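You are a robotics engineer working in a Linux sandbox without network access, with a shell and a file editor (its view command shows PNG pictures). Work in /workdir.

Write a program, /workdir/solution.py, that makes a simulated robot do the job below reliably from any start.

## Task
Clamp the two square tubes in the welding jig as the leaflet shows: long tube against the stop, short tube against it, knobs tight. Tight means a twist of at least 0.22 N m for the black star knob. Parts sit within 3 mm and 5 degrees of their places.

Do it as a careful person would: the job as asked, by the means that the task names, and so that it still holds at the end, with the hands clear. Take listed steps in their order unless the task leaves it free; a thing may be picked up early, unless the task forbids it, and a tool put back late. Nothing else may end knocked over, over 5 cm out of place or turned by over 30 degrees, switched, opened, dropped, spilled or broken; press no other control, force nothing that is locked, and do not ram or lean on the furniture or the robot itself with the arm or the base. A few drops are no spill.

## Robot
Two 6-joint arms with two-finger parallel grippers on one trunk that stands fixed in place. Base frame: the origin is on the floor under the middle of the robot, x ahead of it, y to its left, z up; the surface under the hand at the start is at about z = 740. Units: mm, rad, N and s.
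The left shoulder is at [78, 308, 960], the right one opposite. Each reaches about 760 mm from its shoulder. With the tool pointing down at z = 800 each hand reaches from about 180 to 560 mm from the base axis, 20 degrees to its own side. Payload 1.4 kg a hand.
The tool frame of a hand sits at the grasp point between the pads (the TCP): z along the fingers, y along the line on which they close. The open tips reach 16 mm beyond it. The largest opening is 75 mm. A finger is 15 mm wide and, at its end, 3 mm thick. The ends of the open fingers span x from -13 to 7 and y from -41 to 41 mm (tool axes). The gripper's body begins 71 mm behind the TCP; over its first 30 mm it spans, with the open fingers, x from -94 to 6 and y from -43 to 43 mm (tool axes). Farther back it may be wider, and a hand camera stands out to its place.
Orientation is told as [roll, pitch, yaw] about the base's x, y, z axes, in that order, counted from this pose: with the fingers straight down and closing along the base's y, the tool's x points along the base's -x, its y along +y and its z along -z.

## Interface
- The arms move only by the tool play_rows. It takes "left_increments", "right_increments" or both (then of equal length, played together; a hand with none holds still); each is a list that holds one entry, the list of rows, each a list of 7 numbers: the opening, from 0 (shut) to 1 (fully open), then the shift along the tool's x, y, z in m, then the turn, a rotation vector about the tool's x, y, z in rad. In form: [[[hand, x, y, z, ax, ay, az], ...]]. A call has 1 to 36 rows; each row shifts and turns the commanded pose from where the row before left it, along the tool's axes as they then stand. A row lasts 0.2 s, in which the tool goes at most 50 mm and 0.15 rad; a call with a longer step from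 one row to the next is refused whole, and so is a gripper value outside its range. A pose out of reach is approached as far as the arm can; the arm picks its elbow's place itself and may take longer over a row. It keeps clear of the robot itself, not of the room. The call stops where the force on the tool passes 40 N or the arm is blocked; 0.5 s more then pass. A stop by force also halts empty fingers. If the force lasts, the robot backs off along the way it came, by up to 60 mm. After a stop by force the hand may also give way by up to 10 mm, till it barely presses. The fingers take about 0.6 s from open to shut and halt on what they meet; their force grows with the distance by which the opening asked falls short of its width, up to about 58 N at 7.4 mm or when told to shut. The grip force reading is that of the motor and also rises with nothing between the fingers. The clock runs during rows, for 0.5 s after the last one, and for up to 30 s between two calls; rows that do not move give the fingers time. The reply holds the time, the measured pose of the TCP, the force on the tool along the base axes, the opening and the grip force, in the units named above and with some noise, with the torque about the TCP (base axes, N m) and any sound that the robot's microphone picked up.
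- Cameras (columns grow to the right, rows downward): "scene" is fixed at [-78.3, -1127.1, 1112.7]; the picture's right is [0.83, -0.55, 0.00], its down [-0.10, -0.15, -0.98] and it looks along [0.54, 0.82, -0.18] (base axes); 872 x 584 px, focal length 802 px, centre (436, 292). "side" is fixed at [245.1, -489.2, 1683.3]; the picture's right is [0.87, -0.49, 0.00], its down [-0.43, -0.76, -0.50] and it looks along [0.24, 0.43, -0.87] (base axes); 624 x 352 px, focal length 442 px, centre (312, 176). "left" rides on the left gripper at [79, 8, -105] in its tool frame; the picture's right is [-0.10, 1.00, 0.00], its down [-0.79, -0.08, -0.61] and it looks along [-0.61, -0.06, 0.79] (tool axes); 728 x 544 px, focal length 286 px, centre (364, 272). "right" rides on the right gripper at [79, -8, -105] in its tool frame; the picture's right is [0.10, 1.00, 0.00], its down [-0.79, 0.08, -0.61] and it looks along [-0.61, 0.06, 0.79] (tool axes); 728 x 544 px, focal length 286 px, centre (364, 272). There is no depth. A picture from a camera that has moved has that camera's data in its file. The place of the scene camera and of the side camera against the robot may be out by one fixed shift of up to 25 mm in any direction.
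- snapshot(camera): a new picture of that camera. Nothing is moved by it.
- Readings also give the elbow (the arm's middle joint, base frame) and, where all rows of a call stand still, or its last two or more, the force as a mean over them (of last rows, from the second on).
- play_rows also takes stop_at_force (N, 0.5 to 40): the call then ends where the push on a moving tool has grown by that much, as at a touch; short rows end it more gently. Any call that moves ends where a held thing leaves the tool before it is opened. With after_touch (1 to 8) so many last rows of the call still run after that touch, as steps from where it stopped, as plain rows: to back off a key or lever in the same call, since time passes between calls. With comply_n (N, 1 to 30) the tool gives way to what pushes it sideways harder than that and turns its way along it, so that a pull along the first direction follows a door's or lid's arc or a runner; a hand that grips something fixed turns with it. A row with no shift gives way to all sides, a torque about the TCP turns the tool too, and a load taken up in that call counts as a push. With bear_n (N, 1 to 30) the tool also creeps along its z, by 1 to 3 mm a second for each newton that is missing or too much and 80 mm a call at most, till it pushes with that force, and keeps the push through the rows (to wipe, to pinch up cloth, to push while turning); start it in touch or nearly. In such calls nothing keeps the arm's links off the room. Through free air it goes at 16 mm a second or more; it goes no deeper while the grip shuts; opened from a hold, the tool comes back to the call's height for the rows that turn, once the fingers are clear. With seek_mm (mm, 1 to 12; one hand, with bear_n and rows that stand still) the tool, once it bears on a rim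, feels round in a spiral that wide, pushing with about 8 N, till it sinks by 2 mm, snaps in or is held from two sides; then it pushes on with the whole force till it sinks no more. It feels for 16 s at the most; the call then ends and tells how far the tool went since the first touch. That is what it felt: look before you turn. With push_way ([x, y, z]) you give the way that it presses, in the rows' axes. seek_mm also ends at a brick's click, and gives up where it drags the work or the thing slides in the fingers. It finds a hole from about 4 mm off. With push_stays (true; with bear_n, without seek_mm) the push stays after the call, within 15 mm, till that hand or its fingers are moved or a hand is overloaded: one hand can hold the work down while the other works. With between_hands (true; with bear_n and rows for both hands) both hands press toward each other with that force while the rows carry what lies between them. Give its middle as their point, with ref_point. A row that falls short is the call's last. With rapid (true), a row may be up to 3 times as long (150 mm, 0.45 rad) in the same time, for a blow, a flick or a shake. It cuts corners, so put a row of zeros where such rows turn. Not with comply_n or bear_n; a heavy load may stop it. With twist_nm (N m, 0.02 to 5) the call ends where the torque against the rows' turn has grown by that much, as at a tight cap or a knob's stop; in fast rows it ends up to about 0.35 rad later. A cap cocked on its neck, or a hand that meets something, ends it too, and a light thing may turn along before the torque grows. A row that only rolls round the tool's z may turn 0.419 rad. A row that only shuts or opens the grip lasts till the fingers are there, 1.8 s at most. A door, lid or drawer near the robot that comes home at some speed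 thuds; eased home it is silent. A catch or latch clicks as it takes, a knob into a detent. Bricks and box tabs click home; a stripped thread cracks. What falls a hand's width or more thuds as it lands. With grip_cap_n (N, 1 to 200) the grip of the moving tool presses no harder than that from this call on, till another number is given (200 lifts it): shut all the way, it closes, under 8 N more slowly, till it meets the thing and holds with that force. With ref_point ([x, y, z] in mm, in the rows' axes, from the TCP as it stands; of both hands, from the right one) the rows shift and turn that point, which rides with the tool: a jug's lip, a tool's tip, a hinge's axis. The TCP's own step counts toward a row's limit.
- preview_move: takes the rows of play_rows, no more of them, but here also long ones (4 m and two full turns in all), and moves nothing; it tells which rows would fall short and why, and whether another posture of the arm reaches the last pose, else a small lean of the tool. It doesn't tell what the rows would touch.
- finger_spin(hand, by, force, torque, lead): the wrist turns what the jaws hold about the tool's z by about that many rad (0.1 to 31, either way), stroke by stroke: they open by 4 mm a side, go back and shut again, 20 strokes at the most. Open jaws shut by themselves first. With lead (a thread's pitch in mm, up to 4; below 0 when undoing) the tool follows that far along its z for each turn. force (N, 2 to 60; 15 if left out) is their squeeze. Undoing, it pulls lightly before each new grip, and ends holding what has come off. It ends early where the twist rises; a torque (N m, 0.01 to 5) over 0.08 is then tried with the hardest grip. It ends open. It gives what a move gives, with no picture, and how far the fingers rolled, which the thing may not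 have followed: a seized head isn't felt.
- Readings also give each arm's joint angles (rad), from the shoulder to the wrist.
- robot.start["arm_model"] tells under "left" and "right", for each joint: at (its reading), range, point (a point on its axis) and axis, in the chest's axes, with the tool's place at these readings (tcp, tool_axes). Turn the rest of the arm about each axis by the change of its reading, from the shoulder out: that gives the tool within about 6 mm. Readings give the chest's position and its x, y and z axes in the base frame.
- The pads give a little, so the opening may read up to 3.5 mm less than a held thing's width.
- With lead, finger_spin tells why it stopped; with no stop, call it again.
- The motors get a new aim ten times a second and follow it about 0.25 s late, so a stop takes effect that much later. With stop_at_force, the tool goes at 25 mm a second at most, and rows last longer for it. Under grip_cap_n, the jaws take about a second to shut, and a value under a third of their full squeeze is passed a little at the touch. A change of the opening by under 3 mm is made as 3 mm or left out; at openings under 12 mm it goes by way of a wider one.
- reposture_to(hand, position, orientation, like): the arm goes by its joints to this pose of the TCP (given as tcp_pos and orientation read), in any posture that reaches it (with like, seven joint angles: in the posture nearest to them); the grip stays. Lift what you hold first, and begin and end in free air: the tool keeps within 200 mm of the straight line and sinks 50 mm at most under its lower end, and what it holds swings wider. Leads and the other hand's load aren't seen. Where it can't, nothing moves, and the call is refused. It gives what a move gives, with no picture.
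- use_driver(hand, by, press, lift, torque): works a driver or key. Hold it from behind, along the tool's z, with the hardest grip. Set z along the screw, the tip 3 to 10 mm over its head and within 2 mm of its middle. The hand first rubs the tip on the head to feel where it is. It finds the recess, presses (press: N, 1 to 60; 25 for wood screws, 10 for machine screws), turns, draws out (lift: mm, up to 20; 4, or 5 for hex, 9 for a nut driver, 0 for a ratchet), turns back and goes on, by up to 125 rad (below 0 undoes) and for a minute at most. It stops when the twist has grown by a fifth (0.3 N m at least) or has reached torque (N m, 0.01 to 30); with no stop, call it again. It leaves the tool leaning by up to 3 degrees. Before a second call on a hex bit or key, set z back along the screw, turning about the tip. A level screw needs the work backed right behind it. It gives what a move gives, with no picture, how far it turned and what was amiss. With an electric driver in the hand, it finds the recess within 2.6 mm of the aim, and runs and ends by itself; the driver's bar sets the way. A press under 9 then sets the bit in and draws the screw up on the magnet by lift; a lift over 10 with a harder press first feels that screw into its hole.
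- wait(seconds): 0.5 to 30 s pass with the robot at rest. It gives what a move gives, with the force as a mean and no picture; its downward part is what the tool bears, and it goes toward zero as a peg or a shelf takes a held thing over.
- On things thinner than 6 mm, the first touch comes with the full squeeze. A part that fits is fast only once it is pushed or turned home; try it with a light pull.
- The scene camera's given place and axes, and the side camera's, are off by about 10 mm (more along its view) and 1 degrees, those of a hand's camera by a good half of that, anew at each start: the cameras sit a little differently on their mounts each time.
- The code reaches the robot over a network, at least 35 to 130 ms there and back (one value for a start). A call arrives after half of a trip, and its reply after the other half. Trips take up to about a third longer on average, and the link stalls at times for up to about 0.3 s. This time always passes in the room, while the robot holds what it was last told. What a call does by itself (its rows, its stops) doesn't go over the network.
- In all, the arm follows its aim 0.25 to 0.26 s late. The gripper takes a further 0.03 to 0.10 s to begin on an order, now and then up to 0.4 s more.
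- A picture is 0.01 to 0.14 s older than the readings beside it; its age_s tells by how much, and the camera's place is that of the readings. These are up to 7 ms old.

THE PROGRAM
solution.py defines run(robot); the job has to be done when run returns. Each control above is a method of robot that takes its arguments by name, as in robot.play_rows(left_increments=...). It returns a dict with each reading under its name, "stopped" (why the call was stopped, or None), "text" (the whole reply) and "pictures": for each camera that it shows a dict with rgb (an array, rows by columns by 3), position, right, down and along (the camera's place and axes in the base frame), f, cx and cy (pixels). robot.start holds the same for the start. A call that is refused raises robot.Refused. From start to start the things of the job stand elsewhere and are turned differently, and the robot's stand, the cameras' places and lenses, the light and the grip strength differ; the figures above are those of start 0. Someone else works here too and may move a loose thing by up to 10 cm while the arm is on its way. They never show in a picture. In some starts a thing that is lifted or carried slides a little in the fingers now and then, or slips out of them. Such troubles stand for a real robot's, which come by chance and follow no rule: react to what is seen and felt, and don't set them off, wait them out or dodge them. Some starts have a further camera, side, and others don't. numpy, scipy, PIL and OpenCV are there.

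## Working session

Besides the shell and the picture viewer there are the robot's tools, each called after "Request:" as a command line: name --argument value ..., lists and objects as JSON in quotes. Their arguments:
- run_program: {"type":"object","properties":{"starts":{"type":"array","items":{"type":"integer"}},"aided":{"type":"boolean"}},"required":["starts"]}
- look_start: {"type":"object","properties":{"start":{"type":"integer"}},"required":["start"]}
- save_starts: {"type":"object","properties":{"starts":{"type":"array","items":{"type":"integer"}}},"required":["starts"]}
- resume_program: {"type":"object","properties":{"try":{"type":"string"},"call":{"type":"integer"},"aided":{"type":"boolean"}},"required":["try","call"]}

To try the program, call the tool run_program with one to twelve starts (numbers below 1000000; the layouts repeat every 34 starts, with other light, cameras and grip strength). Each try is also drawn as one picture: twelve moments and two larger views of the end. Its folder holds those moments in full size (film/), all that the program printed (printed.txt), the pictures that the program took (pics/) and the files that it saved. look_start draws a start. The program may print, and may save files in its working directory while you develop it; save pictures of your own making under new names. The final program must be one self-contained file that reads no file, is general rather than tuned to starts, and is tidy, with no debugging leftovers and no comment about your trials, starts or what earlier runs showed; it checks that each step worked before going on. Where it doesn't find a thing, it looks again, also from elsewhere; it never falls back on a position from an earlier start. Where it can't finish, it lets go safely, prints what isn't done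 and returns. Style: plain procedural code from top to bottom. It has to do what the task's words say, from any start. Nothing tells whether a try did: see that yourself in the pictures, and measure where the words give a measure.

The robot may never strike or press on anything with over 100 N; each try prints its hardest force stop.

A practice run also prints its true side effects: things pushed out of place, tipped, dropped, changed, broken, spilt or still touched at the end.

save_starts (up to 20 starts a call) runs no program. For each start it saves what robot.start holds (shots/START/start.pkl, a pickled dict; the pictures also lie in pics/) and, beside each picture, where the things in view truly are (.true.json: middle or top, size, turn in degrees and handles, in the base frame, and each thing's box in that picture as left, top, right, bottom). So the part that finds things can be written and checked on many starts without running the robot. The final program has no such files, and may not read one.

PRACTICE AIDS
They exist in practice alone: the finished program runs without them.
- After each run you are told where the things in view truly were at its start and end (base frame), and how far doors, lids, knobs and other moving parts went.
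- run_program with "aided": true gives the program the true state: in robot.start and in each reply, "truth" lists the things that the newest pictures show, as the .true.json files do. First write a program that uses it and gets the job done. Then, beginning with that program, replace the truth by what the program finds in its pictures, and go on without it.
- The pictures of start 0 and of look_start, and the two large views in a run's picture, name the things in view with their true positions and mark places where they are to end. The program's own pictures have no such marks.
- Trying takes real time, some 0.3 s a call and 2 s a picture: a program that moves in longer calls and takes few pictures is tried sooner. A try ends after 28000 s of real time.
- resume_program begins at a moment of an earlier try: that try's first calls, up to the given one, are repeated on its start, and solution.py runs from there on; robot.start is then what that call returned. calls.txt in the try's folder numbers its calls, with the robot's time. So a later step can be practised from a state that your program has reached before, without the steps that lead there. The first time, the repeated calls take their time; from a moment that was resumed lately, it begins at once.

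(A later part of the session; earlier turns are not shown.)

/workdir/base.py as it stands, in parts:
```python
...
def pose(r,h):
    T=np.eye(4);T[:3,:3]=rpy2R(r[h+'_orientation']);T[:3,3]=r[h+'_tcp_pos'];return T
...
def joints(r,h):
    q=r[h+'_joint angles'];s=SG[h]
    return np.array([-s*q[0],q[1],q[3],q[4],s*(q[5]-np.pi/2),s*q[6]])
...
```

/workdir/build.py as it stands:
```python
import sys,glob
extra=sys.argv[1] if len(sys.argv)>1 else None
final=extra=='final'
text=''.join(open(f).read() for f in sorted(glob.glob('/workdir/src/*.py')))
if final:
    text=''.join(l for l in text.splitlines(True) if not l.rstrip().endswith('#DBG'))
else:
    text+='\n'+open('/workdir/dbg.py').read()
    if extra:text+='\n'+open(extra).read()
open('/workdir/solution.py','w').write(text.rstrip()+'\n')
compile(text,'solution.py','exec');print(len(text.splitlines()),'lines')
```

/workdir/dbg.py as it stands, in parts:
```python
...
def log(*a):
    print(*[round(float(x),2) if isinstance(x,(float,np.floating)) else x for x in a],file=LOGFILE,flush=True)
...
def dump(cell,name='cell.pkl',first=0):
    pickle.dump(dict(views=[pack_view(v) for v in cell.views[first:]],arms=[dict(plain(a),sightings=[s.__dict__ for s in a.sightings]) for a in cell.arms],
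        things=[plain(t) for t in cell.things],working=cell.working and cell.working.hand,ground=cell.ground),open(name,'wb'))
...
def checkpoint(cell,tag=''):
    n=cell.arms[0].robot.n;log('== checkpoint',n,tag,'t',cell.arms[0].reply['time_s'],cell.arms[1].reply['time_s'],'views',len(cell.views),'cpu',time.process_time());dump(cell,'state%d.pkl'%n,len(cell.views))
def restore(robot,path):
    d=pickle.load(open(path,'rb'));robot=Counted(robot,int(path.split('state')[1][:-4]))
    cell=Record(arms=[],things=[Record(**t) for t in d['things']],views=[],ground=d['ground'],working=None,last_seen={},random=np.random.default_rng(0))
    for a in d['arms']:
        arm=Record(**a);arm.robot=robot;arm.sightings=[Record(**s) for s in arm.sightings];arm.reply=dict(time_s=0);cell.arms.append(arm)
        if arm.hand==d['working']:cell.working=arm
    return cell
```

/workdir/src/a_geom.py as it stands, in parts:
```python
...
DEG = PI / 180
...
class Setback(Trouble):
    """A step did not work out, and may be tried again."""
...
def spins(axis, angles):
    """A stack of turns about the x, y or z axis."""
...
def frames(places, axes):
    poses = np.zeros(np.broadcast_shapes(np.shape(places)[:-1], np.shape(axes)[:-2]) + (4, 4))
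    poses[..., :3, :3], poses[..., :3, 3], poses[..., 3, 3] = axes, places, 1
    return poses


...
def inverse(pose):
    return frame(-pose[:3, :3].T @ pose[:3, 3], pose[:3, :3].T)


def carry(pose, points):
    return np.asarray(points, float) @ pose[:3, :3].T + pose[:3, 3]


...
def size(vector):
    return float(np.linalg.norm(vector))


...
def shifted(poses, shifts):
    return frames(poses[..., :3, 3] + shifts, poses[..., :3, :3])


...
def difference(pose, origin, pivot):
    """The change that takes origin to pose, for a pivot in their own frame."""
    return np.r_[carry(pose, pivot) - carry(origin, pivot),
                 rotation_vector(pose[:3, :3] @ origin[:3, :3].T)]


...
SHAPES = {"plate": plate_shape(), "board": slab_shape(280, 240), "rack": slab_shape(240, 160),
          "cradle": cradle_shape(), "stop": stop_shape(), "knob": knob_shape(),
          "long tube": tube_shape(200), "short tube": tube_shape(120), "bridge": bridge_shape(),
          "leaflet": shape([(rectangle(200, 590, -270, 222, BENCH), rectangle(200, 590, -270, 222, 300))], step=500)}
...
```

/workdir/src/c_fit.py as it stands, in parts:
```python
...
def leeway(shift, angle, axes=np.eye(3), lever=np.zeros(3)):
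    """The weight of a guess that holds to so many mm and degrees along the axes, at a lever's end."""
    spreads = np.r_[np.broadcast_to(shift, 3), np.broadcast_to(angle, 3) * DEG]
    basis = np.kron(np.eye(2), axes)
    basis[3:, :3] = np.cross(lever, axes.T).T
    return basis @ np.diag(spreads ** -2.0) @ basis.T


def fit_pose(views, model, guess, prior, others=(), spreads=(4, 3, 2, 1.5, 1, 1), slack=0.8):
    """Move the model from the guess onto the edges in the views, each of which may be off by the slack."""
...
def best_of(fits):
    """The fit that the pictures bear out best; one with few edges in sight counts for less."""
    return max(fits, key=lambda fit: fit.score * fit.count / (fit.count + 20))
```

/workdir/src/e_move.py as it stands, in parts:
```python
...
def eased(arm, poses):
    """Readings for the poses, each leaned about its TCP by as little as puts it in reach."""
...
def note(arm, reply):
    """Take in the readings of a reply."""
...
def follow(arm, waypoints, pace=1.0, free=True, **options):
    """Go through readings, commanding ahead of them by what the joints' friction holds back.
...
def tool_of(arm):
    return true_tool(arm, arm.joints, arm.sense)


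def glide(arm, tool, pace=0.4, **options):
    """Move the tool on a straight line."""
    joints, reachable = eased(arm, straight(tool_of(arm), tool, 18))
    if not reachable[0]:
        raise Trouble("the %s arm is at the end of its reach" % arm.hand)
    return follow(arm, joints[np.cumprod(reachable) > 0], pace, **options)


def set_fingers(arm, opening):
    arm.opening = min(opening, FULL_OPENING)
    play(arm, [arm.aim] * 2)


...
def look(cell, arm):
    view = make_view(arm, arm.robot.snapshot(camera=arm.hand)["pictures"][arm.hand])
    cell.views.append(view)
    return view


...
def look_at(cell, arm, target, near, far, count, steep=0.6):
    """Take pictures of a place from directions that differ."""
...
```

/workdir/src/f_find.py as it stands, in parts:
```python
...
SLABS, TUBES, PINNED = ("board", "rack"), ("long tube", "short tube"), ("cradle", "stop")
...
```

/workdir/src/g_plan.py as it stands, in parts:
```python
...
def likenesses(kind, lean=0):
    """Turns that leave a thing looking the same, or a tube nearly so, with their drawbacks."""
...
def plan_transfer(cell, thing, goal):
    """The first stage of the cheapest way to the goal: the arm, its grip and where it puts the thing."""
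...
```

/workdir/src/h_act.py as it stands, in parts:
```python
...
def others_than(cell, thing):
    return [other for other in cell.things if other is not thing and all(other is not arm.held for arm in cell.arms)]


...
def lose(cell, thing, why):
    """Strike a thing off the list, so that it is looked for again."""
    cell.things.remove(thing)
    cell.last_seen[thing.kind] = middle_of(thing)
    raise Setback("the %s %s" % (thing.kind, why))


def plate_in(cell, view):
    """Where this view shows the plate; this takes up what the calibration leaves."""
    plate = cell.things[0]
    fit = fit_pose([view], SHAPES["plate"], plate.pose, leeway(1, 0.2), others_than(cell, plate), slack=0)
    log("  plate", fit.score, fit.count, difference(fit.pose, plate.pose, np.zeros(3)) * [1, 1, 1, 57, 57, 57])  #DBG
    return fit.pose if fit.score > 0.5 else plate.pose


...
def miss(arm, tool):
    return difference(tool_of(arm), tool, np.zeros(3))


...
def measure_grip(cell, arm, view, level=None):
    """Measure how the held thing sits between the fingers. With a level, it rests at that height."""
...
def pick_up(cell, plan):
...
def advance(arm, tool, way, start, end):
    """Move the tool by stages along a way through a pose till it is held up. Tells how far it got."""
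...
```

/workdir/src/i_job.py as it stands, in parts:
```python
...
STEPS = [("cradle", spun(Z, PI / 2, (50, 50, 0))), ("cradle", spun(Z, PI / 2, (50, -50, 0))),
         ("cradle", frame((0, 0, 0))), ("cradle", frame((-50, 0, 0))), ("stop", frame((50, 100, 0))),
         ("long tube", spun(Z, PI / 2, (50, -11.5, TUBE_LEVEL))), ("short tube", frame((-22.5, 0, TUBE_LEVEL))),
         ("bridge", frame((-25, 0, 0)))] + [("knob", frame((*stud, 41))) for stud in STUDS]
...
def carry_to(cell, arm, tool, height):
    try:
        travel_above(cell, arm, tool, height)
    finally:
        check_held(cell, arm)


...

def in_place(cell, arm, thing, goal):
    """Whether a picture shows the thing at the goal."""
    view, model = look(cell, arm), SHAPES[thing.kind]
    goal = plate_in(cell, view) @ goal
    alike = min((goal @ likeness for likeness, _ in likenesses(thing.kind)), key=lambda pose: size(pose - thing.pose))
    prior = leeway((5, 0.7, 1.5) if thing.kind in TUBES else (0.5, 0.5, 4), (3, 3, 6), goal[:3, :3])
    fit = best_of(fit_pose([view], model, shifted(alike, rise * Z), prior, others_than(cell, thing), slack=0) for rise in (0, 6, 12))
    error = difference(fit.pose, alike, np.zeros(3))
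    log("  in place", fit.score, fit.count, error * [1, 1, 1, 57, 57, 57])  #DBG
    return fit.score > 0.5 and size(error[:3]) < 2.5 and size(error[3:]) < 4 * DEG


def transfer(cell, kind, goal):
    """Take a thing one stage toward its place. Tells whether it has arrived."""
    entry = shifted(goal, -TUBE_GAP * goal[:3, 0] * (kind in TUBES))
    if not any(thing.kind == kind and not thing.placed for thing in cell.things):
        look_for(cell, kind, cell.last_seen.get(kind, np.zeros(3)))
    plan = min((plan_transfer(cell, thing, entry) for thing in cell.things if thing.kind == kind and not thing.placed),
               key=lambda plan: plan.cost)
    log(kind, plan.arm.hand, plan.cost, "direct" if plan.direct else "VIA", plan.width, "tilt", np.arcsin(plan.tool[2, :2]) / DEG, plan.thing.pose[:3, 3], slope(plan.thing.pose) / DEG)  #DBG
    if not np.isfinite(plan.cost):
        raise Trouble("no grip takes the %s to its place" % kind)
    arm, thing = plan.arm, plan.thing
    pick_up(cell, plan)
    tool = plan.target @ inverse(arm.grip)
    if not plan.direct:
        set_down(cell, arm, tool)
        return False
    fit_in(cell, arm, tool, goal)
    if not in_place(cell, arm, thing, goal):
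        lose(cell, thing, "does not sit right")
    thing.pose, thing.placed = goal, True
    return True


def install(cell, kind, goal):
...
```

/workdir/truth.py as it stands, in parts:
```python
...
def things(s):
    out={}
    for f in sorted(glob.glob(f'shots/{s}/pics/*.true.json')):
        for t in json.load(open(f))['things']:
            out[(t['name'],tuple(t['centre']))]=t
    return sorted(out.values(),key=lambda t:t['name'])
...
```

```bash
cd /workdir && sed -n '/checkpoint.*ready/,$p' runs/015_start22/log.txt | cut -c1-150
```

```text
== checkpoint 105 ready t 150.6 76.5 views 51 cpu 40.77
cradle left 0.39 direct 38 tilt [ 0.01 -0.19] [-83.07 405.02 -10.13] 0.19
  refit cradle 0.77 191 [-0.79  0.52 -0.45  0.03 -0.22 -0.42]
  at grip [-0.26  0.19  1.81  0.17  0.06 -0.02] [-0.5  0.9  1. ]
  closed [-0.64  0.57  1.12 -0.04  0.08  0.04] 37.4 [ 1.2 -0.3  2.9] 50.3
  in hand None 0.76 173 [-0.16  0.12  0.91 -0.07  0.5  -0.26] width 37.4
  plate 0.88 328 [ 0.45 -0.4  -0.07 -0.02 -0.01  0.  ]
    stage -11.0 [-0.26  0.05 13.55  0.07  0.22 -0.2 ] [ 0.1 -0.1  0.2]
    stage -7.0 [-0.22  0.7   6.67  0.18  0.22 -0.24] [ 0.1  0.2 -1. ]
    stage -3.0 [-0.33  0.28  2.17  0.19  0.16 -0.03] [-0.2  0.5 -1.2]
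    stage 1.0 [-0.1   0.63 -0.63  0.19  0.15  0.16] [-0.8  0.2  0.6]
    stage 5.0 [-0.13 -0.1  -0.94  0.19  0.15  0.08] [-0.9  0.1  1.6]
  seated after 1 -0.94
  plate 0.88 352 [ 0.19 -0.87  0.23 -0.04  0.01 -0.15]
  in place 0.79 164 [-0.23 -0.24  0.02 -0.29  0.16  0.5 ]
== checkpoint 123 cradle t 206.9 76.5 views 54 cpu 41.92
cradle left 0.67 direct 38 tilt [-3.74 -0.02] [-20.1  299.36  -8.63] 0.26
  refit cradle 0.83 161 [ 0.28 -0.46 -0.34  0.17 -0.65 -0.71]
  at grip [-0.98 -0.35  0.5   0.   -0.12  0.14] [0.1 0.3 0.3]
  closed [-1.27 -0.05  0.23 -0.01  0.09 -0.07] 37.4 [-0.1  0.2  0.5] 49.8
  in hand None 0.74 176 [-0.29  0.25  1.18 -0.44 -0.31 -0.33] width 37.4
  plate 0.85 274 [ 0.82 -0.43 -0.43  0.01  0.05 -0.02]
    stage -11.0 [ 0.4   1.13 12.4   0.07  0.06  0.08] [-0.5  0.  -0.6]
    stage -7.0 [0.42 0.73 7.13 0.25 0.08 0.08] [-0.8  0.3 -1.2]
    stage -3.0 [-0.62  0.33  2.85  0.25  0.2   0.11] [-0.8  0.2 -1.1]
    stage 1.0 [-0.21 -0.35  0.52  0.15  0.03  0.01] [ 0.9 -0.2  0.5]
    stage 5.0 [-0.02  0.04  0.32  0.15  0.03  0.07] [-0.2  0.8  2.2]
  seated after 1 0.32
  plate 0.85 267 [ 0.41 -1.38 -0.38  0.    0.05 -0.09]
  in place 0.82 156 [ 0.23 -0.2  -0.18 -0.22  0.46  0.33]
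== checkpoint 142 cradle t 241.6 76.5 views 57 cpu 42.59
cradle left 0.62 direct 38 tilt [ 0.16 -0.08] [-19.91 219.27  -8.98] 0.18
  refit cradle 0.83 156 [ 0.04  0.13 -0.2  -0.11 -0.44 -0.57]
  at grip [ 0.45 -0.99  1.39  0.12 -0.3  -0.22] [-0.5 -0.1  0. ]
  closed [ 0.24 -1.49  0.93  0.01 -0.08 -0.22] 37.4 [-1.3 -0.3  1.1] 49.6
  in hand None 0.74 171 [-0.24  0.06  0.35 -0.22  0.72 -0.21] width 37.4
  plate 0.89 412 [ 0.56 -0.34 -0.24 -0.05  0.    0.01]
    stage -11.0 [ 2.01  0.55 14.63 -0.05 -0.27  0.05] [-1.5  0.5  0.4]
  in hand None 0.75 171 [-0.11  0.01  0.15 -0.06 -0.12 -0.19] width 37.4
  plate 0.89 391 [ 0.55  0.4  -0.53 -0.04  0.02  0.09]
  in hand 15.47 0.67 88 [ 1.37  0.04 -1.65  0.1  -0.7  -0.06] width 37.4
  touch off [ 1.29 -0.63 16.58 -0.08 -1.17  0.24]
    stage -11.0 [ 0.44  0.72 11.74  0.25  0.36 -0.15] [ 0.7  0.9 -0.9]
    stage -7.0 [0.93 0.82 6.83 0.14 0.35 0.08] [-0.4 -0.8 -1.3]
    stage -3.0 [1.1  1.08 4.81 0.05 0.14 0.13] [ 2.5 -1.7 -1.2]
    stage 1.0 [-0.05  0.26  0.99  0.04 -0.04  0.01] [-0.9  1.   0.4]
    stage 5.0 [ 0.22 -0.09  0.38  0.04 -0.05  0.05] [-0.5  0.2  1.9]
  seated after 2 0.38
  plate 0.9 397 [ 0.8   0.13 -0.14 -0.02  0.02 -0.04]
  in place 0.91 156 [ 0.17 -0.25 -0.35  0.27  0.14  0.21]
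== checkpoint 163 cradle t 275.0 76.5 views 61 cpu 43.33
cradle left 1.18 direct 38 tilt [-28.92  -0.09] [139.68 339.66  -9.75] 0.93
  refit cradle 0.76 206 [ 0.51 -0.75 -0.93  0.02  0.64  0.46]
  at grip [ 0.6  -0.74  0.88  0.06  0.03 -0.14] [-1.6 -1.1  0.2]
  closed [ 1.   -0.55  0.69  0.    0.17 -0.08] 37.4 [-2.  -0.3 -0.5] 49.7
  in hand None 0.83 187 [ 0.49  0.13  1.43  0.17  0.94 -0.21] width 37.4
  plate 0.85 386 [ 0.35  0.12  0.44  0.02 -0.11 -0.01]
    stage -11.0 [-1.17  0.24 10.09  0.15  0.22 -0.27] [ 0.4  0.3 -0.2]
    stage -7.0 [-1.38  0.91  5.77  0.12  0.07 -0.03] [-0.4 -0.4 -0.8]
    stage -3.0 [-0.45  0.2   2.41  0.05  0.05  0.07] [-0.3  0.5 -0.8]
    stage 1.0 [-0.17  0.08 -0.11  0.01 -0.    0.09] [-0.5  1.1  3.1]
    stage 5.0 [ 0.02  0.74 -0.51 -0.    0.1   0.06] [-2.2  0.6  6.6]
  seated after 1 -0.51
  plate 0.85 367 [ 0.5   0.18  0.35  0.01 -0.05  0.02]
  in place 0.86 164 [ 0.18 -0.26 -0.15  0.41 -0.01 -0.42]
== checkpoint 181 cradle t 303.9 76.5 views 64 cpu 43.95
stop left 0.25 direct 23 tilt [-7.69  0.19] [ 60.05 259.29  -8.88] 0.37
  refit stop 0.8 56 [ 0.24 -1.72 -0.19  0.17  0.37 -0.07]
  at grip [ 1.64 -0.6   0.45  0.1  -0.2  -0.02] [0.9 0.9 0.1]
  closed [ 1.66 -0.41  0.23  0.01 -0.33 -0.03] 22.0 [0.4 0.2 0.2] 49.0
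  in hand None 0.83 64 [-0.27  0.16  0.61 -0.52 -0.01  0.2 ] width 22.0
  plate 0.93 131 [ 0.39  0.58 -0.38 -0.02  0.    0.02]
    stage -11.0 [-2.25 -1.06 15.18 -0.03  0.59  0.04] [ 0.1 -0.3  2.1]
  in hand None 0.77 65 [-0.27  0.02  0.51 -0.18  0.12  0.06] width 22.0
  plate 0.91 113 [ 0.4   0.03 -0.5  -0.04  0.01 -0.04]
  in hand 15.43 0.77 27 [ 1.09  0.02 -1.24 -0.12 -1.27  0.04] width 22.0
  touch off [-2.82 -0.66 16.12  0.27 -0.59  0.01]
    stage -11.0 [-0.98 -0.33 10.79 -0.01  0.13 -0.03] [-0.4 -0.2 -1.2]
    stage -7.0 [-0.69 -0.53  5.   -0.15  0.23 -0.21] [ 2.7 -0.4 -2.5]
    stage -3.0 [-0.92  0.15  2.4  -0.    0.17  0.11] [-0.4 -0.2 -1.2]
    stage 1.0 [-1.57 -0.28  0.31 -0.02  0.12  0.09] [-0.5 -0.4  1.5]
    stage 5.0 [-1.51  0.16  0.11 -0.03  0.12 -0.12] [-0.7  0.4  3.1]
  seated after 2 0.11
  plate 0.91 124 [ 0.88 -0.05 -0.29 -0.04  0.    0.05]
  in place 0.94 54 [-0.05 -0.06 -1.13  0.05  0.71  0.56]
== checkpoint 203 stop t 335.3 76.5 views 68 cpu 46.25
long tube left 2.16 direct 25 tilt [-41.81  -1.41] [  78.89 -295.94    1.53] 1.42
  refit long tube 0.92 153 [ 3.37 -0.35 -0.23 -0.24 -0.4   0.21]
  at grip [ 0.77 -0.06  0.95 -0.1  -0.09  0.09] [ 0.7  0.2 -0.2]
  closed [-0.    0.53  2.12  0.19  0.13  0.16] 24.8 [-0.7  0.6  0. ] 50.3
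  in hand None 0.77 114 [ 0.41  0.22 -0.55  0.08 -0.02  0.31] width 24.8
  plate 0.9 139 [ 0.28 -1.13  0.01 -0.05  0.   -0.03]
    stage -11.0 [-0.52  0.38  9.28  0.46  0.35 -0.1 ] [ 0.8  0.5 -1.2]
    stage -7.0 [-0.49  0.59  5.    0.46  0.29 -0.08] [ 0.1  0.6 -2.3]
    stage -3.0 [-0.48  0.68  0.82  0.46  0.41 -0.08] [ 0.  0. -3.]
    stage 1.0 [ 0.21 -0.32 -0.93  0.18  0.28 -0.06] [-0.4  0.5  0. ]
    stage 5.0 [ 0.04 -0.63 -1.45 -0.1   0.27  0.11] [-0.2 -0.1 -0.1]
  seated after 1 -1.45
    stage 11.0 [ 0.51  8.01  0.52 -0.47 -0.19  0.01] [-1.  -1.2 -1.7]
    stage 15.2 [ 0.41  9.23  0.84 -0.54 -0.27 -0.43] [ 0.4 -2.2 -1.5]
  plate 0.9 167 [ 0.51  0.64 -0.26 -0.05 -0.02  0.02]
  in place 0.93 141 [ 0.34  0.25 -0.64  0.08  0.77 -0.19]
== checkpoint 226 long tube t 372.6 76.5 views 71 cpu 50.08
short tube left 1.95 direct 25 tilt [-23.85  -1.9 ] [  13.4  -296.21    2.19] 1.9
  refit short tube 0.93 112 [ 4.38  1.9  -0.35 -0.2  -0.74  0.24]
  at grip [ 0.27 -0.19  1.8  -0.13 -0.01  0.2 ] [-1.1 -0.1  0.1]
  closed [ 0.72 -0.92  1.78 -0.24 -0.08 -0.15] 24.8 [-1.5  0.9 -0.3] 50.2
  in hand None 0.87 68 [-1.2   0.21 -0.66 -0.32  0.09  0.26] width 24.8
  plate 0.85 283 [ 0.96  0.6   0.78  0.04 -0.05  0.04]
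    stage -11.0 [-1.47 -0.23 10.12  0.03  0.58 -0.  ] [ 1.  -0.2 -1.2]
    stage -7.0 [-1.82  0.36  5.65 -0.02  0.63  0.18] [ 0.1 -0.2 -2.1]
    stage -3.0 [-1.94 -0.01  1.28  0.09  0.59  0.11] [ 0.1 -0.3 -1.4]
    stage 1.0 [ 0.04 -0.62  0.07 -0.1   0.18  0.05] [-0.1  1.7  0. ]
    stage 5.0 [ 1.57 -0.71 -1.16 -0.08 -0.2   0.23] [-1.   1.8  2.9]
  seated after 1 -1.16
    stage 11.0 [ 6.89  0.02  0.28  0.07  0.4  -0.05] [-3.5  1.1  2.2]
  plate 0.87 279 [ 0.56 -0.09  0.36 -0.05 -0.04  0.07]
  in place 0.88 108 [ 2.45 -0.3  -0.68  1.51 -0.94  0.16]
SETBACK the short tube does not sit right
   cand short tube [ 84.86 -27.46] score 0.87 56 tint 0.0 [ 71.89 -18.07  -7.66] 2.0
   cand short tube [84.86 10.04] score 0.85 52 tint 0.0 [71.78  5.5  -7.7 ] 2.89
   cand short tube [ 84.86 -69.96] score 0.78 94 tint 0.0 [ 72.09 -74.37 -12.06] 1.22
   cand short tube [  39.86 -124.96] score 0.87 84 tint 0.0 [  24.56 -123.34  -12.33] 6.25
   cand short tube [  74.86 -117.46] score 0.28 160 tint 0.01 [  66.82 -100.3    -4.11] 27.93
   cand short tube [-50.14 147.54] score 0.4 338 tint 0.99 [-58.1  132.09   0.67] 23.76
   cand short tube [-58.1  132.09] score 0.48 409 tint 0.99 [-59.31 118.53   9.23] 27.44
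   cand short tube [  79.86 -139.96] score 0.34 148 tint 0.13 [  73.23 -123.31  -13.05] 4.17
  refit rack 0.92 218 [-0.6  -0.15  0.27  0.17 -0.08 -0.02]
   cand short tube [82.36 27.54] score 0.8 126 tint 0.0 [ 69.2   23.19 -11.43] 22.07
   cand short tube [-10.14 122.54] score 0.77 397 tint 0.0 [-11.86 123.5  -12.61] 5.75
   cand short tube [ 82.36 -22.46] score 0.84 126 tint 0.0 [ 69.26 -20.49 -11.67] 21.55
   cand short tube [ 82.36 -69.96] score 0.72 133 tint 0.0 [ 72.3  -74.57 -13.39] 5.82
   cand short tube [82.36 65.04] score 0.76 125 tint 0.0 [ 70.33  48.94 -11.57] 10.59
   cand short tube [  87.36 -242.46] score 0.43 551 tint 0.0 [  95.29 -232.05  -15.72] 9.36
   cand short tube [-52.64  87.54] score 0.42 600 tint 0.0 [-68.71  70.37  -8.7 ] 4.31
   cand short tube [  27.36 -122.46] score 0.86 233 tint 0.0 [  25.02 -122.48  -12.29] 3.15
  refit board 0.87 409 [ 1.61  1.2  -0.23  0.   -0.09  0.01]
  refit rack 0.96 388 [-0.11 -0.55 -0.4  -0.1  -0.1  -0.1 ]
  refit bridge 0.83 1098 [ 0.14  0.6   0.51 -0.03 -0.04  0.08]
  refit knob 0.76 656 [ 0.02  0.04  0.11  0.25 -0.03 -0.43]
  refit knob 0.66 658 [ 1.45 -0.11  0.41  0.25 -0.33  0.07]
   cand short tube [-120.  -327.5] score 0.19 657 tint 0.0 [-112.13 -311.06  -13.07] 6.39
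   cand short tube [-15. 125.] score 0.78 475 tint 0.0 [-22.47 123.01 -13.28] 5.41
   cand short tube [ -25.  -402.5] score 0.46 745 tint 0.0 [ -22.88 -397.77  -11.75] 33.45
   cand short tube [ 27.5 125. ] score 0.8 436 tint 0.0 [ 24.73 122.74 -13.09] 4.29
   cand short tube [  87.5 -235. ] score 0.43 702 tint 0.0 [  92.59 -236.81  -12.27] 18.99
   cand short tube [-115. -240.] score 0.25 845 tint 0.48 [-112.54 -235.04   -9.56] 28.4
   cand short tube [80. 80.] score 0.62 358 tint 0.0 [71.67 67.37 -8.75] 3.29
   cand short tube [  30. -125.] score 0.68 475 tint 0.0 [  24.19 -124.47  -14.33] 7.96
```

View /workdir/runs/015_start22/film.png

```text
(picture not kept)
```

```bash
cd /workdir && ls runs/015_start22/*.pkl; sed -n 226,252p runs/015_start22/calls.txt
```

```text
runs/015_start22/cell.pkl
runs/015_start22/state105.pkl
runs/015_start22/state123.pkl
runs/015_start22/state142.pkl
runs/015_start22/state163.pkl
runs/015_start22/state181.pkl
runs/015_start22/state203.pkl
runs/015_start22/state226.pkl
226 372.7 s snapshot
227 378.3 s play_rows
228 378.4 s snapshot
229 379.8 s play_rows
230 381.2 s play_rows
231 382.4 s play_rows
232 383.6 s play_rows
233 385.6 s play_rows
234 390.6 s play_rows
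235 390.7 s snapshot
236 392.2 s play_rows
237 393.8 s play_rows
238 395.1 s play_rows
239 396.5 s play_rows
240 397.9 s play_rows
241 399.3 s play_rows
242 401.1 s play_rows
243 402.2 s play_rows
244 403.4 s play_rows
245 405.6 s play_rows
246 405.7 s snapshot
247 408.8 s play_rows
248 408.9 s snapshot
249 411.3 s play_rows
250 411.4 s snapshot
251 413.2 s play_rows
252 413.3 s snapshot
```

```bash
cd /workdir && python3 - <<'E'
s=open('src/i_job.py').read()
i=s.index('def in_place');j=s.index('def transfer')
s=s[:i]+'''def in_place(cell, arm, thing, goal):
    """Whether the pictures show the thing at the goal. Where the first leaves doubt, more are taken."""
    model, views = SHAPES[thing.kind], [look(cell, arm)]
    alike = min((goal @ likeness for likeness, _ in likenesses(thing.kind)), key=lambda pose: size(pose - thing.pose))
    prior = leeway((5, 0.7, 1) if thing.kind in TUBES else (0.5, 0.5, 4), (3, 3, 6), goal[:3, :3])
    for more in (0, 2, 2):
        views += look_at(cell, arm, carry(goal, model.middle), 150, 200, more) if more else []
        for view in views[-more:]:
            view.camera = inverse(plate_in(cell, view)) @ view.camera
        fit = best_of(fit_pose(views, model, guess, prior, others_than(cell, thing), slack=0.3)
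                      for guess in (alike, shifted(alike, 6 * Z), shifted(alike, 12 * Z), thing.pose))
        error = difference(fit.pose, alike, np.zeros(3))
        log("  in place", fit.score, fit.count, error * [1, 1, 1, 57, 57, 57])  #DBG
        if fit.score > 0.55 and size(error[:3]) < 2.2 and size(error[3:]) < 4 * DEG:
            return True
    if fit.score < 0.55:
        lose(cell, thing, "is not in its place")
    thing.pose = fit.pose
    return False


'''+s[j:]
s=s.replace('''        lose(cell, thing, "does not sit right")
''','''        raise Setback("the %s does not sit right" % kind)
''')
open('src/i_job.py','w').write(s)
E
cat > x4.py <<'E'
def run(robot):
    cell=restore(robot,'/workdir/runs/015_start22/state226.pkl');note(cell.working,robot.start)
    try:
        for kind,goal in STEPS[6:8]:
            install(cell,kind,goal);checkpoint(cell,kind)
        kind,goal=STEPS[8]
        plan=min((plan_transfer(cell,t,goal) for t in cell.things if t.kind==kind),key=lambda p:p.cost)
        log(kind, plan.arm.hand, plan.cost, plan.direct, plan.width, np.arcsin(plan.tool[2, :2]) / DEG, plan.thing.pose[:3, 3])
        pick_up(cell,plan);arm=plan.arm
        carry_to(cell,arm,plan.target@inverse(arm.grip),28)
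        arm.target=plan.target;arm.heldi=cell.things.index(arm.held)
        checkpoint(cell,'knob over')
    except Trouble as t:print('TROUBLE',t)
    finally:dump(cell)
E
python3 build.py x4.py
```

```text
1667 lines
```

Request:
resume_program --try "015_start22" --call 226

```text
start 22: the program ran to its end; ended at 465 s after 53 calls; force stops 0; side effects: jig knob is still touched; picture: runs/016_start22/film.png
truly, at the start (base frame, mm): fixture plate middle [440.0, 180.0, 781.0], turned -90.0 degrees; blue tube cradle middle [356.0, 586.0, 760.0], turned 26.0 degrees; blue tube cradle middle [580.0, 521.0, 760.0], turned -15.0 degrees; blue tube cradle middle [420.0, 480.0, 762.0], turned -90.0 degrees; blue tube cradle middle [420.0, 400.0, 762.0], turned -90.0 degrees; orange end stop middle [500.0, 440.0, 767.0], turned -90.0 degrees; long square tube middle [520.0, -115.0, 770.0], turned -90.0 degrees; short square tube middle [455.0, -115.0, 770.0], turned -90.0 degrees; red clamp bridge middle [390.0, -115.0, 778.0], turned -90.0 degrees; black star knob middle [226.0, -44.0, 754.0], turned 150.0 degrees; black star knob middle [300.0, -232.0, 772.0], turned -2.0 degrees; locator rack middle [420.0, 440.0, 749.0], turned -90.0 degrees; tube board middle [410.0, -115.0, 749.0], turned -90.0 degrees
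truly, at the end (base frame, mm): fixture plate middle [440.0, 180.0, 781.0], turned -90.0 degrees; blue tube cradle middle [490.0, 230.0, 770.0], turned -90.0 degrees; blue tube cradle middle [390.0, 180.0, 770.0], turned -1.0 degrees; blue tube cradle middle [490.0, 130.0, 770.0], turned 90.0 degrees; blue tube cradle middle [440.0, 180.0, 770.0], turned -180.0 degrees; orange end stop middle [490.0, 281.0, 775.0], turned -102.0 degrees; long square tube middle [491.0, 169.0, 786.0], turned -90.0 degrees; short square tube middle [418.0, 180.0, 786.0], turned 0.0 degrees; red clamp bridge middle [415.0, 180.0, 787.0], turned -90.0 degrees; black star knob middle [416.0, 226.0, 851.0], turned -45.0 degrees; black star knob middle [300.0, -232.0, 772.0], turned -2.0 degrees; locator rack middle [420.0, 440.0, 749.0], turned -90.0 degrees; tube board middle [410.0, -115.0, 749.0], turned -90.0 degrees; leaflet middle [826.0, 203.0, 873.0], turned -89.0 degrees
```

```bash
cd /workdir && cat runs/016*/log.txt | cut -c1-150
```

```text
short tube left 1.95 direct 25 tilt [-23.85  -1.9 ] [  13.4  -296.21    2.19] 1.9
  refit short tube 0.93 112 [ 4.39  1.69 -0.2  -0.25 -0.77  0.26]
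  at grip [-0.65  0.9  -1.61  0.31  0.04 -0.08] [0.8 0.1 0. ]
  closed [-0.94  1.3  -1.78  0.43  0.13  0.16] 24.8 [-0.8  0.3  0.1] 49.6
  in hand None 0.84 63 [-0.98  0.14 -0.64 -0.08  0.09  0.05] width 24.8
  plate 0.85 283 [ 0.71  0.34  0.73  0.04 -0.06  0.02]
    stage -11.0 [-0.88 -0.21  9.8   0.01  0.45 -0.04] [ 1.2  0.4 -1.7]
    stage -7.0 [-1.34 -0.77  5.91  0.02  0.45 -0.17] [-0.2 -0.2 -0.4]
    stage -3.0 [-1.41 -0.57  2.42  0.01  0.45 -0.17] [ 0.1  0.2 -1.3]
    stage 1.0 [-0.3  -0.98 -0.37 -0.18  0.04 -0.  ] [-0.5  0.8  1.6]
    stage 5.0 [ 0.23 -0.97 -0.88 -0.21 -0.18  0.15] [-1.1  0.7  3.3]
  seated after 1 -0.88
    stage 11.0 [ 7.91  0.12  0.49  0.13  0.41 -0.02] [-3.2  0.7  1.2]
    stage 15.2 [ 8.74  0.51  0.83  0.46  1.3  -0.01] [-4.3  1.2  3.3]
  plate 0.87 280 [ 0.82  0.07  0.35 -0.04 -0.04  0.07]
  in place 0.91 110 [ 2.65 -0.2  -0.73  1.07 -0.95  0.03]
  plate 0.89 164 [ 0.55 -0.37 -0.11 -0.07 -0.01 -0.03]
  plate 0.89 184 [-0.49  0.06  0.32  0.    0.05 -0.02]
  in place 0.8 333 [ 1.08 -0.34 -0.67  1.32  0.16 -0.05]
== checkpoint 252 short tube t 414.1 0 views 5 cpu 5.18
bridge left 1.33 direct 22 tilt [-20.02  -0.28] [ -51.62 -295.99   -9.18] 0.28
  refit bridge 0.95 171 [ 2.54  0.46 -0.46 -0.39 -0.04  0.14]
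  at grip [-0.83 -0.6   0.9  -0.07 -0.34  0.11] [ 0.   0.2 -0.3]
  closed [-1.03 -0.7   0.9  -0.13 -0.23  0.08] 21.4 [-0.5  1.1  1.2] 50.2
  in hand None 0.88 130 [ 0.97  0.1   0.07  0.06  0.24 -0.15] width 21.4
  plate 0.92 91 [ 0.79 -0.54  0.33 -0.01 -0.01 -0.04]
    stage -17.0 [-0.21 -0.13 17.33  0.05  0.04  0.18] [-0.4  0.3 -3.2]
    stage -12.6 [-0.   -0.52 13.04  0.05  0.15  0.07] [-0.5 -0.6 -1.9]
    stage -8.2 [-0.85 -0.6   7.95  0.05  0.04  0.1 ] [ 0.2 -0.5 -2.5]
    stage -3.8 [-0.82 -0.59  2.55  0.05  0.04  0.1 ] [ 0.3  0.2 -2.9]
    stage 0.6 [-0.71 -0.5  -0.24  0.05  0.14  0.07] [-1.1  0.2 -0.8]
    stage 5.0 [-0.59 -0.9  -1.25 -0.07 -0.01  0.02] [0.  0.4 3.2]
  seated after 1 -1.25
  plate 0.89 143 [ 0.57 -0.69  0.12 -0.02  0.02 -0.02]
  in place 0.88 234 [ 0.36 -0.17  1.11 -0.49 -0.24  0.16]
== checkpoint 271 bridge t 444.7 0 views 8 cpu 5.93
knob left 0.89 True 31.5 [ 0.1  -0.39] [-216.17 -224.54  -26.08]
  refit knob 0.73 126 [ 4.54  0.76  0.11 -0.2  -0.18  0.68]
  stopped: None ["left hand out of reach, approached as far as the arm can: row 2 (row 2: the arm would meet the robot's body; short by 7.0 mm and 0.0
  at grip [-0.72  1.01 -1.08  0.29  0.11 -0.1 ] [ 0.7 -0.2  0.2]
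  closed [-0.53  1.5  -0.66  0.29  0.12  0.01] 33.8 [ 0.4 -0.3  0.1] 49.8
== checkpoint 279 knob over t 464.5 0 views 9 cpu 8.14
```

```bash
cd /workdir && python3 - <<'E'
s=open('dbg.py').read()
s=s.replace("        if arm.hand==d['working']:cell.working=arm\n","        if arm.hand==d['working']:cell.working=arm\n        if 'held' not in a:arm.held=cell.things[arm.heldi]\n")
s=s.replace("    n=cell.arms[0].robot.n;","    for a in cell.arms:\n        if a.held:a.heldi=cell.things.index(a.held)\n    n=cell.arms[0].robot.n;")
open('dbg.py','w').write(s)
E
cat > x4.py <<'E'
def st(arm,tag,tool):
    r=arm.reply;log(tag,miss(arm,tool)*[1,1,1,57,57,57],'w',arm.width,'F',arm.force,'T',r[arm.hand+'_ft_torque'],'q6',arm.joints[5],[l for l in r['text'].split('\n') if not l.startswith(('left_','right_','chest','time_s','left joints'))])
def run(robot):
    cell=restore(robot,'/workdir/runs/016_start22/state279.pkl');arm=cell.working;note(arm,robot.start)
    target=arm.target
    try:
        view=look(cell,arm);measure_grip(cell,arm,view);plate=plate_in(cell,view)
        log(arm.grip)
        for off in [(0,0),(3,0),(0,3),(0,0),(0,-2),(0,0)]:
            tool=plate@target@inverse(arm.grip)
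            glide(arm,shifted(tool,np.r_[off,20]))
            advance(arm,shifted(tool,np.r_[off,0]),-Z,-9,-4)
            st(arm,'tap',tool)
            view=look(cell,arm);measure_grip(cell,arm,view);plate=plate_in(cell,view)
        checkpoint(cell)
        for k in range(3):
            note(arm,robot.finger_spin(hand='left',by=6.28,force=30,torque=0.3,lead=1.25));st(arm,'spin',tool)
            look(cell,arm)
    except Trouble as t:print('TROUBLE',t)
    finally:dump(cell)
E
python3 build.py x4.py
```

```text
1676 lines
```

Request:
resume_program --try "016_start22" --call 279

```text
start 22: the program ran to its end; ended at 575 s after 27 calls; force stops 0; side effects: none; picture: runs/017_start22/film.png
truly, at the start (base frame, mm): fixture plate middle [440.0, 180.0, 781.0], turned -90.0 degrees; blue tube cradle middle [356.0, 586.0, 760.0], turned 26.0 degrees; blue tube cradle middle [580.0, 521.0, 760.0], turned -15.0 degrees; blue tube cradle middle [420.0, 480.0, 762.0], turned -90.0 degrees; blue tube cradle middle [420.0, 400.0, 762.0], turned -90.0 degrees; orange end stop middle [500.0, 440.0, 767.0], turned -90.0 degrees; long square tube middle [520.0, -115.0, 770.0], turned -90.0 degrees; short square tube middle [455.0, -115.0, 770.0], turned -90.0 degrees; red clamp bridge middle [390.0, -115.0, 778.0], turned -90.0 degrees; black star knob middle [226.0, -44.0, 754.0], turned 150.0 degrees; black star knob middle [300.0, -232.0, 772.0], turned -2.0 degrees; locator rack middle [420.0, 440.0, 749.0], turned -90.0 degrees; tube board middle [410.0, -115.0, 749.0], turned -90.0 degrees
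truly, at the end (base frame, mm): fixture plate middle [440.0, 180.0, 781.0], turned -90.0 degrees; blue tube cradle middle [490.0, 230.0, 770.0], turned -90.0 degrees; blue tube cradle middle [390.0, 180.0, 770.0], turned -1.0 degrees; blue tube cradle middle [490.0, 130.0, 770.0], turned 90.0 degrees; blue tube cradle middle [440.0, 180.0, 770.0], turned -180.0 degrees; orange end stop middle [490.0, 281.0, 775.0], turned -102.0 degrees; long square tube middle [491.0, 169.0, 786.0], turned -90.0 degrees; short square tube middle [418.0, 180.0, 786.0], turned 0.0 degrees; red clamp bridge middle [415.0, 180.0, 787.0], turned -90.0 degrees; black star knob middle [415.0, 225.0, 825.0], turned -44.0 degrees; black star knob middle [300.0, -232.0, 772.0], turned -2.0 degrees; locator rack middle [420.0, 440.0, 749.0], turned -90.0 degrees; tube board middle [410.0, -115.0, 749.0], turned -90.0 degrees; leaflet middle [826.0, 203.0, 873.0], turned -89.0 degrees
```

```bash
cd /workdir && cat runs/017*/log.txt | cut -c1-350
```

```text
  in hand None 0.64 105 [ 0.28  0.16  0.51 -0.13 -0.5  -0.09] width 33.8
  plate 0.89 122 [ 0.47 -0.53 -0.14 -0.03 -0.01 -0.04]
[[-1.    0.    0.01 -2.53]
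 [ 0.    1.   -0.    0.21]
 [-0.01 -0.   -1.   27.81]
 [ 0.    0.    0.    1.  ]]
    stage -9.0 [ 0.22  0.15 10.71  0.12  0.01 -0.16] [0.  0.6 0.6]
    stage -4.0 [-0.46  0.36  7.26  0.17  0.23 -0.2 ] [-0.2  0.8  2.4]
tap [-0.46  0.36  7.26  0.17  0.23 -0.2 ] w 33.8 F [-0.2  0.8  2.4] T [-0.01, -0.23, 0.0] q6 1.42 []
  in hand None 0.63 106 [ 0.16  0.12 -0.06  0.03 -0.2   0.01] width 33.8
  plate 0.9 120 [ 0.5  -0.91 -0.22 -0.05 -0.   -0.06]
    stage -9.0 [ 0.57 -0.15 14.26  0.13 -0.43 -0.14] [0.3 0.7 2.7]
tap [ 3.57 -0.15 14.26  0.13 -0.43 -0.14] w 33.8 F [0.3 0.7 2.7] T [0.0, 0.02, -0.01] q6 1.42 []
  in hand None 0.61 106 [-0.01  0.01 -0.07  0.14 -0.11 -0.06] width 33.8
  plate 0.9 125 [ 0.09 -1.21 -0.33 -0.06  0.   -0.09]
    stage -9.0 [ 0.37 -0.84 12.64 -0.03 -0.26 -0.2 ] [-1.1  0.3  0. ]
tap [ 0.37  2.16 12.64 -0.03 -0.26 -0.2 ] w 33.8 F [-1.1  0.3  0. ] T [0.01, -0.02, 0.01] q6 1.41 []
  in hand None 0.63 107 [ 0.03  0.03 -0.05 -0.06  0.11  0.03] width 33.8
  plate 0.91 122 [ 0.62 -0.14 -0.08 -0.02 -0.   -0.02]
    stage -9.0 [ 1.37 -0.04 14.36 -0.11 -0.6   0.05] [0.2 0.5 2. ]
tap [ 1.37 -0.04 14.36 -0.11 -0.6   0.05] w 33.8 F [0.2 0.5 2. ] T [0.04, 0.05, 0.01] q6 1.42 []
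  in hand None 0.62 106 [ 0.01  0.01 -0.02  0.01 -0.26  0.23] width 33.8
  plate 0.9 123 [ 0.3  -0.71 -0.12 -0.04  0.   -0.06]
    stage -9.0 [ 1.18 -0.76 14.27 -0.09 -0.61  0.21] [-0.3 -0.4  2.8]
tap [ 1.18 -2.76 14.27 -0.09 -0.61  0.21] w 33.8 F [-0.3 -0.4  2.8] T [0.02, 0.07, 0.01] q6 1.43 []
  in hand None 0.64 106 [ 0.05 -0.01 -0.02 -0.01 -0.01 -0.12] width 33.8
  plate 0.91 126 [ 0.55 -0.54 -0.22 -0.03 -0.    0.01]
    stage -9.0 [-0.65  0.42 10.31 -0.05  0.19 -0.33] [-0.5 -0.8  0.4]
    stage -4.0 [-0.47  0.92  7.39  0.04  0.06 -0.2 ] [-0.2  0.2  2.9]
tap [-0.47  0.92  7.39  0.04  0.06 -0.2 ] w 33.8 F [-0.2  0.2  2.9] T [0.08, 0.0, -0.04] q6 1.41 []
  in hand None 0.61 106 [ 0.09 -0.04 -0.06 -0.   -0.28 -0.05] width 33.8
  plate 0.9 122 [ 0.39 -0.41 -0.1  -0.03  0.   -0.01]
== checkpoint 300  t 488.2 0 views 7 cpu 2.52
spin [   0.72    5.05    5.44   -2.98   -3.05 -178.09] w 52.2 F [ 0.6 -0.8 -0.4] T [0.0, 0.04, 0.04] q6 -1.48 ['fingers rolled: 6.283', 'strokes: 3']
spin [   0.56    3.56    2.76   -2.52   -2.51 -176.92] w 74.9 F [-0.8  0.1  0.4] T [0.01, 0.02, -0.03] q6 -1.45 ['fingers rolled: 6.283', 'strokes: 3']
spin [   0.7     2.99   -2.63   -2.46   -2.4  -176.47] w 52.2 F [-0.3  0.2  0.1] T [0.0, 0.04, 0.01] q6 -1.44 ['fingers rolled: 6.283', 'strokes: 3']
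```

```bash
cd /workdir && cat > x4.py <<'E'
def st(arm,tag,tool):
    r=arm.reply;log(tag,miss(arm,tool)*[1,1,1,57,57,57],'w',arm.width,'F',arm.force,'T',r[arm.hand+'_ft_torque'],'q6',arm.joints[5],r['stopped'],[l for l in r['text'].split('\n') if not l.startswith(('left_','right_','chest','time_s','left joints'))])
def run(robot):
    cell=restore(robot,'/workdir/runs/017_start22/state300.pkl');arm=cell.working;note(arm,robot.start)
    target=arm.target;grip=inverse(arm.grip)
    try:
        view=look(cell,arm);plate=plate_in(cell,view)
        def tools(angles,h):return plate@shifted(target,h*Z)@frames(np.zeros(3),spins(2,-np.array(angles)*DEG))@grip
        h=5
        for k in range(16):
            T=tools(np.arange(10,181,10),h)
            ok=follow(arm,eased(arm,T)[0],0.65,free=False,twist_nm=0.3)
            st(arm,'turn %d'%k,T[-1])
            if not ok:break
            set_fingers(arm,48);h=max(h-.6,0)
            T=tools(np.arange(170,-1,-10),h+1)
            follow(arm,eased(arm,T)[0]);st(arm,'  back',T[-1])
            set_fingers(arm,0);st(arm,'  shut',T[-1])
        checkpoint(cell)
        t=tool_of(arm);a=-difference(t,tools([0],0)[0],np.zeros(3))[5]/DEG
        log('angle',a)
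        for k in range(1,9):
            T=tools([a+3*k],h);follow(arm,eased(arm,T)[0],0.3,free=False);st(arm,'more',T[0])
            if abs(arm.reply['left_ft_torque'][2])>0.8:break
        look(cell,arm)
    except Trouble as t:print('TROUBLE',t)
    finally:dump(cell)
E
python3 build.py x4.py
```

```text
1683 lines
```

Request:
resume_program --try "017_start22" --call 300

```text
start 22: the program ran to its end; ended at 743 s after 83 calls; force stops 0; side effects: jig knob is still touched; picture: runs/018_start22/film.png
truly, at the start (base frame, mm): fixture plate middle [440.0, 180.0, 781.0], turned -90.0 degrees; blue tube cradle middle [356.0, 586.0, 760.0], turned 26.0 degrees; blue tube cradle middle [580.0, 521.0, 760.0], turned -15.0 degrees; blue tube cradle middle [420.0, 480.0, 762.0], turned -90.0 degrees; blue tube cradle middle [420.0, 400.0, 762.0], turned -90.0 degrees; orange end stop middle [500.0, 440.0, 767.0], turned -90.0 degrees; long square tube middle [520.0, -115.0, 770.0], turned -90.0 degrees; short square tube middle [455.0, -115.0, 770.0], turned -90.0 degrees; red clamp bridge middle [390.0, -115.0, 778.0], turned -90.0 degrees; black star knob middle [226.0, -44.0, 754.0], turned 150.0 degrees; black star knob middle [300.0, -232.0, 772.0], turned -2.0 degrees; locator rack middle [420.0, 440.0, 749.0], turned -90.0 degrees; tube board middle [410.0, -115.0, 749.0], turned -90.0 degrees
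truly, at the end (base frame, mm): fixture plate middle [440.0, 180.0, 781.0], turned -90.0 degrees; blue tube cradle middle [490.0, 230.0, 770.0], turned -90.0 degrees; blue tube cradle middle [390.0, 180.0, 770.0], turned -1.0 degrees; blue tube cradle middle [490.0, 130.0, 770.0], turned 90.0 degrees; blue tube cradle middle [440.0, 180.0, 770.0], turned -180.0 degrees; orange end stop middle [490.0, 281.0, 775.0], turned -102.0 degrees; long square tube middle [491.0, 169.0, 786.0], turned -90.0 degrees; short square tube middle [418.0, 180.0, 786.0], turned 0.0 degrees; red clamp bridge middle [415.0, 180.0, 786.0], turned -90.0 degrees; black star knob middle [415.0, 225.0, 821.0], turned -84.0 degrees; black star knob middle [300.0, -232.0, 772.0], turned -2.0 degrees; locator rack middle [420.0, 440.0, 749.0], turned -90.0 degrees; tube board middle [410.0, -115.0, 749.0], turned -90.0 degrees; leaflet middle [826.0, 203.0, 873.0], turned -89.0 degrees
```

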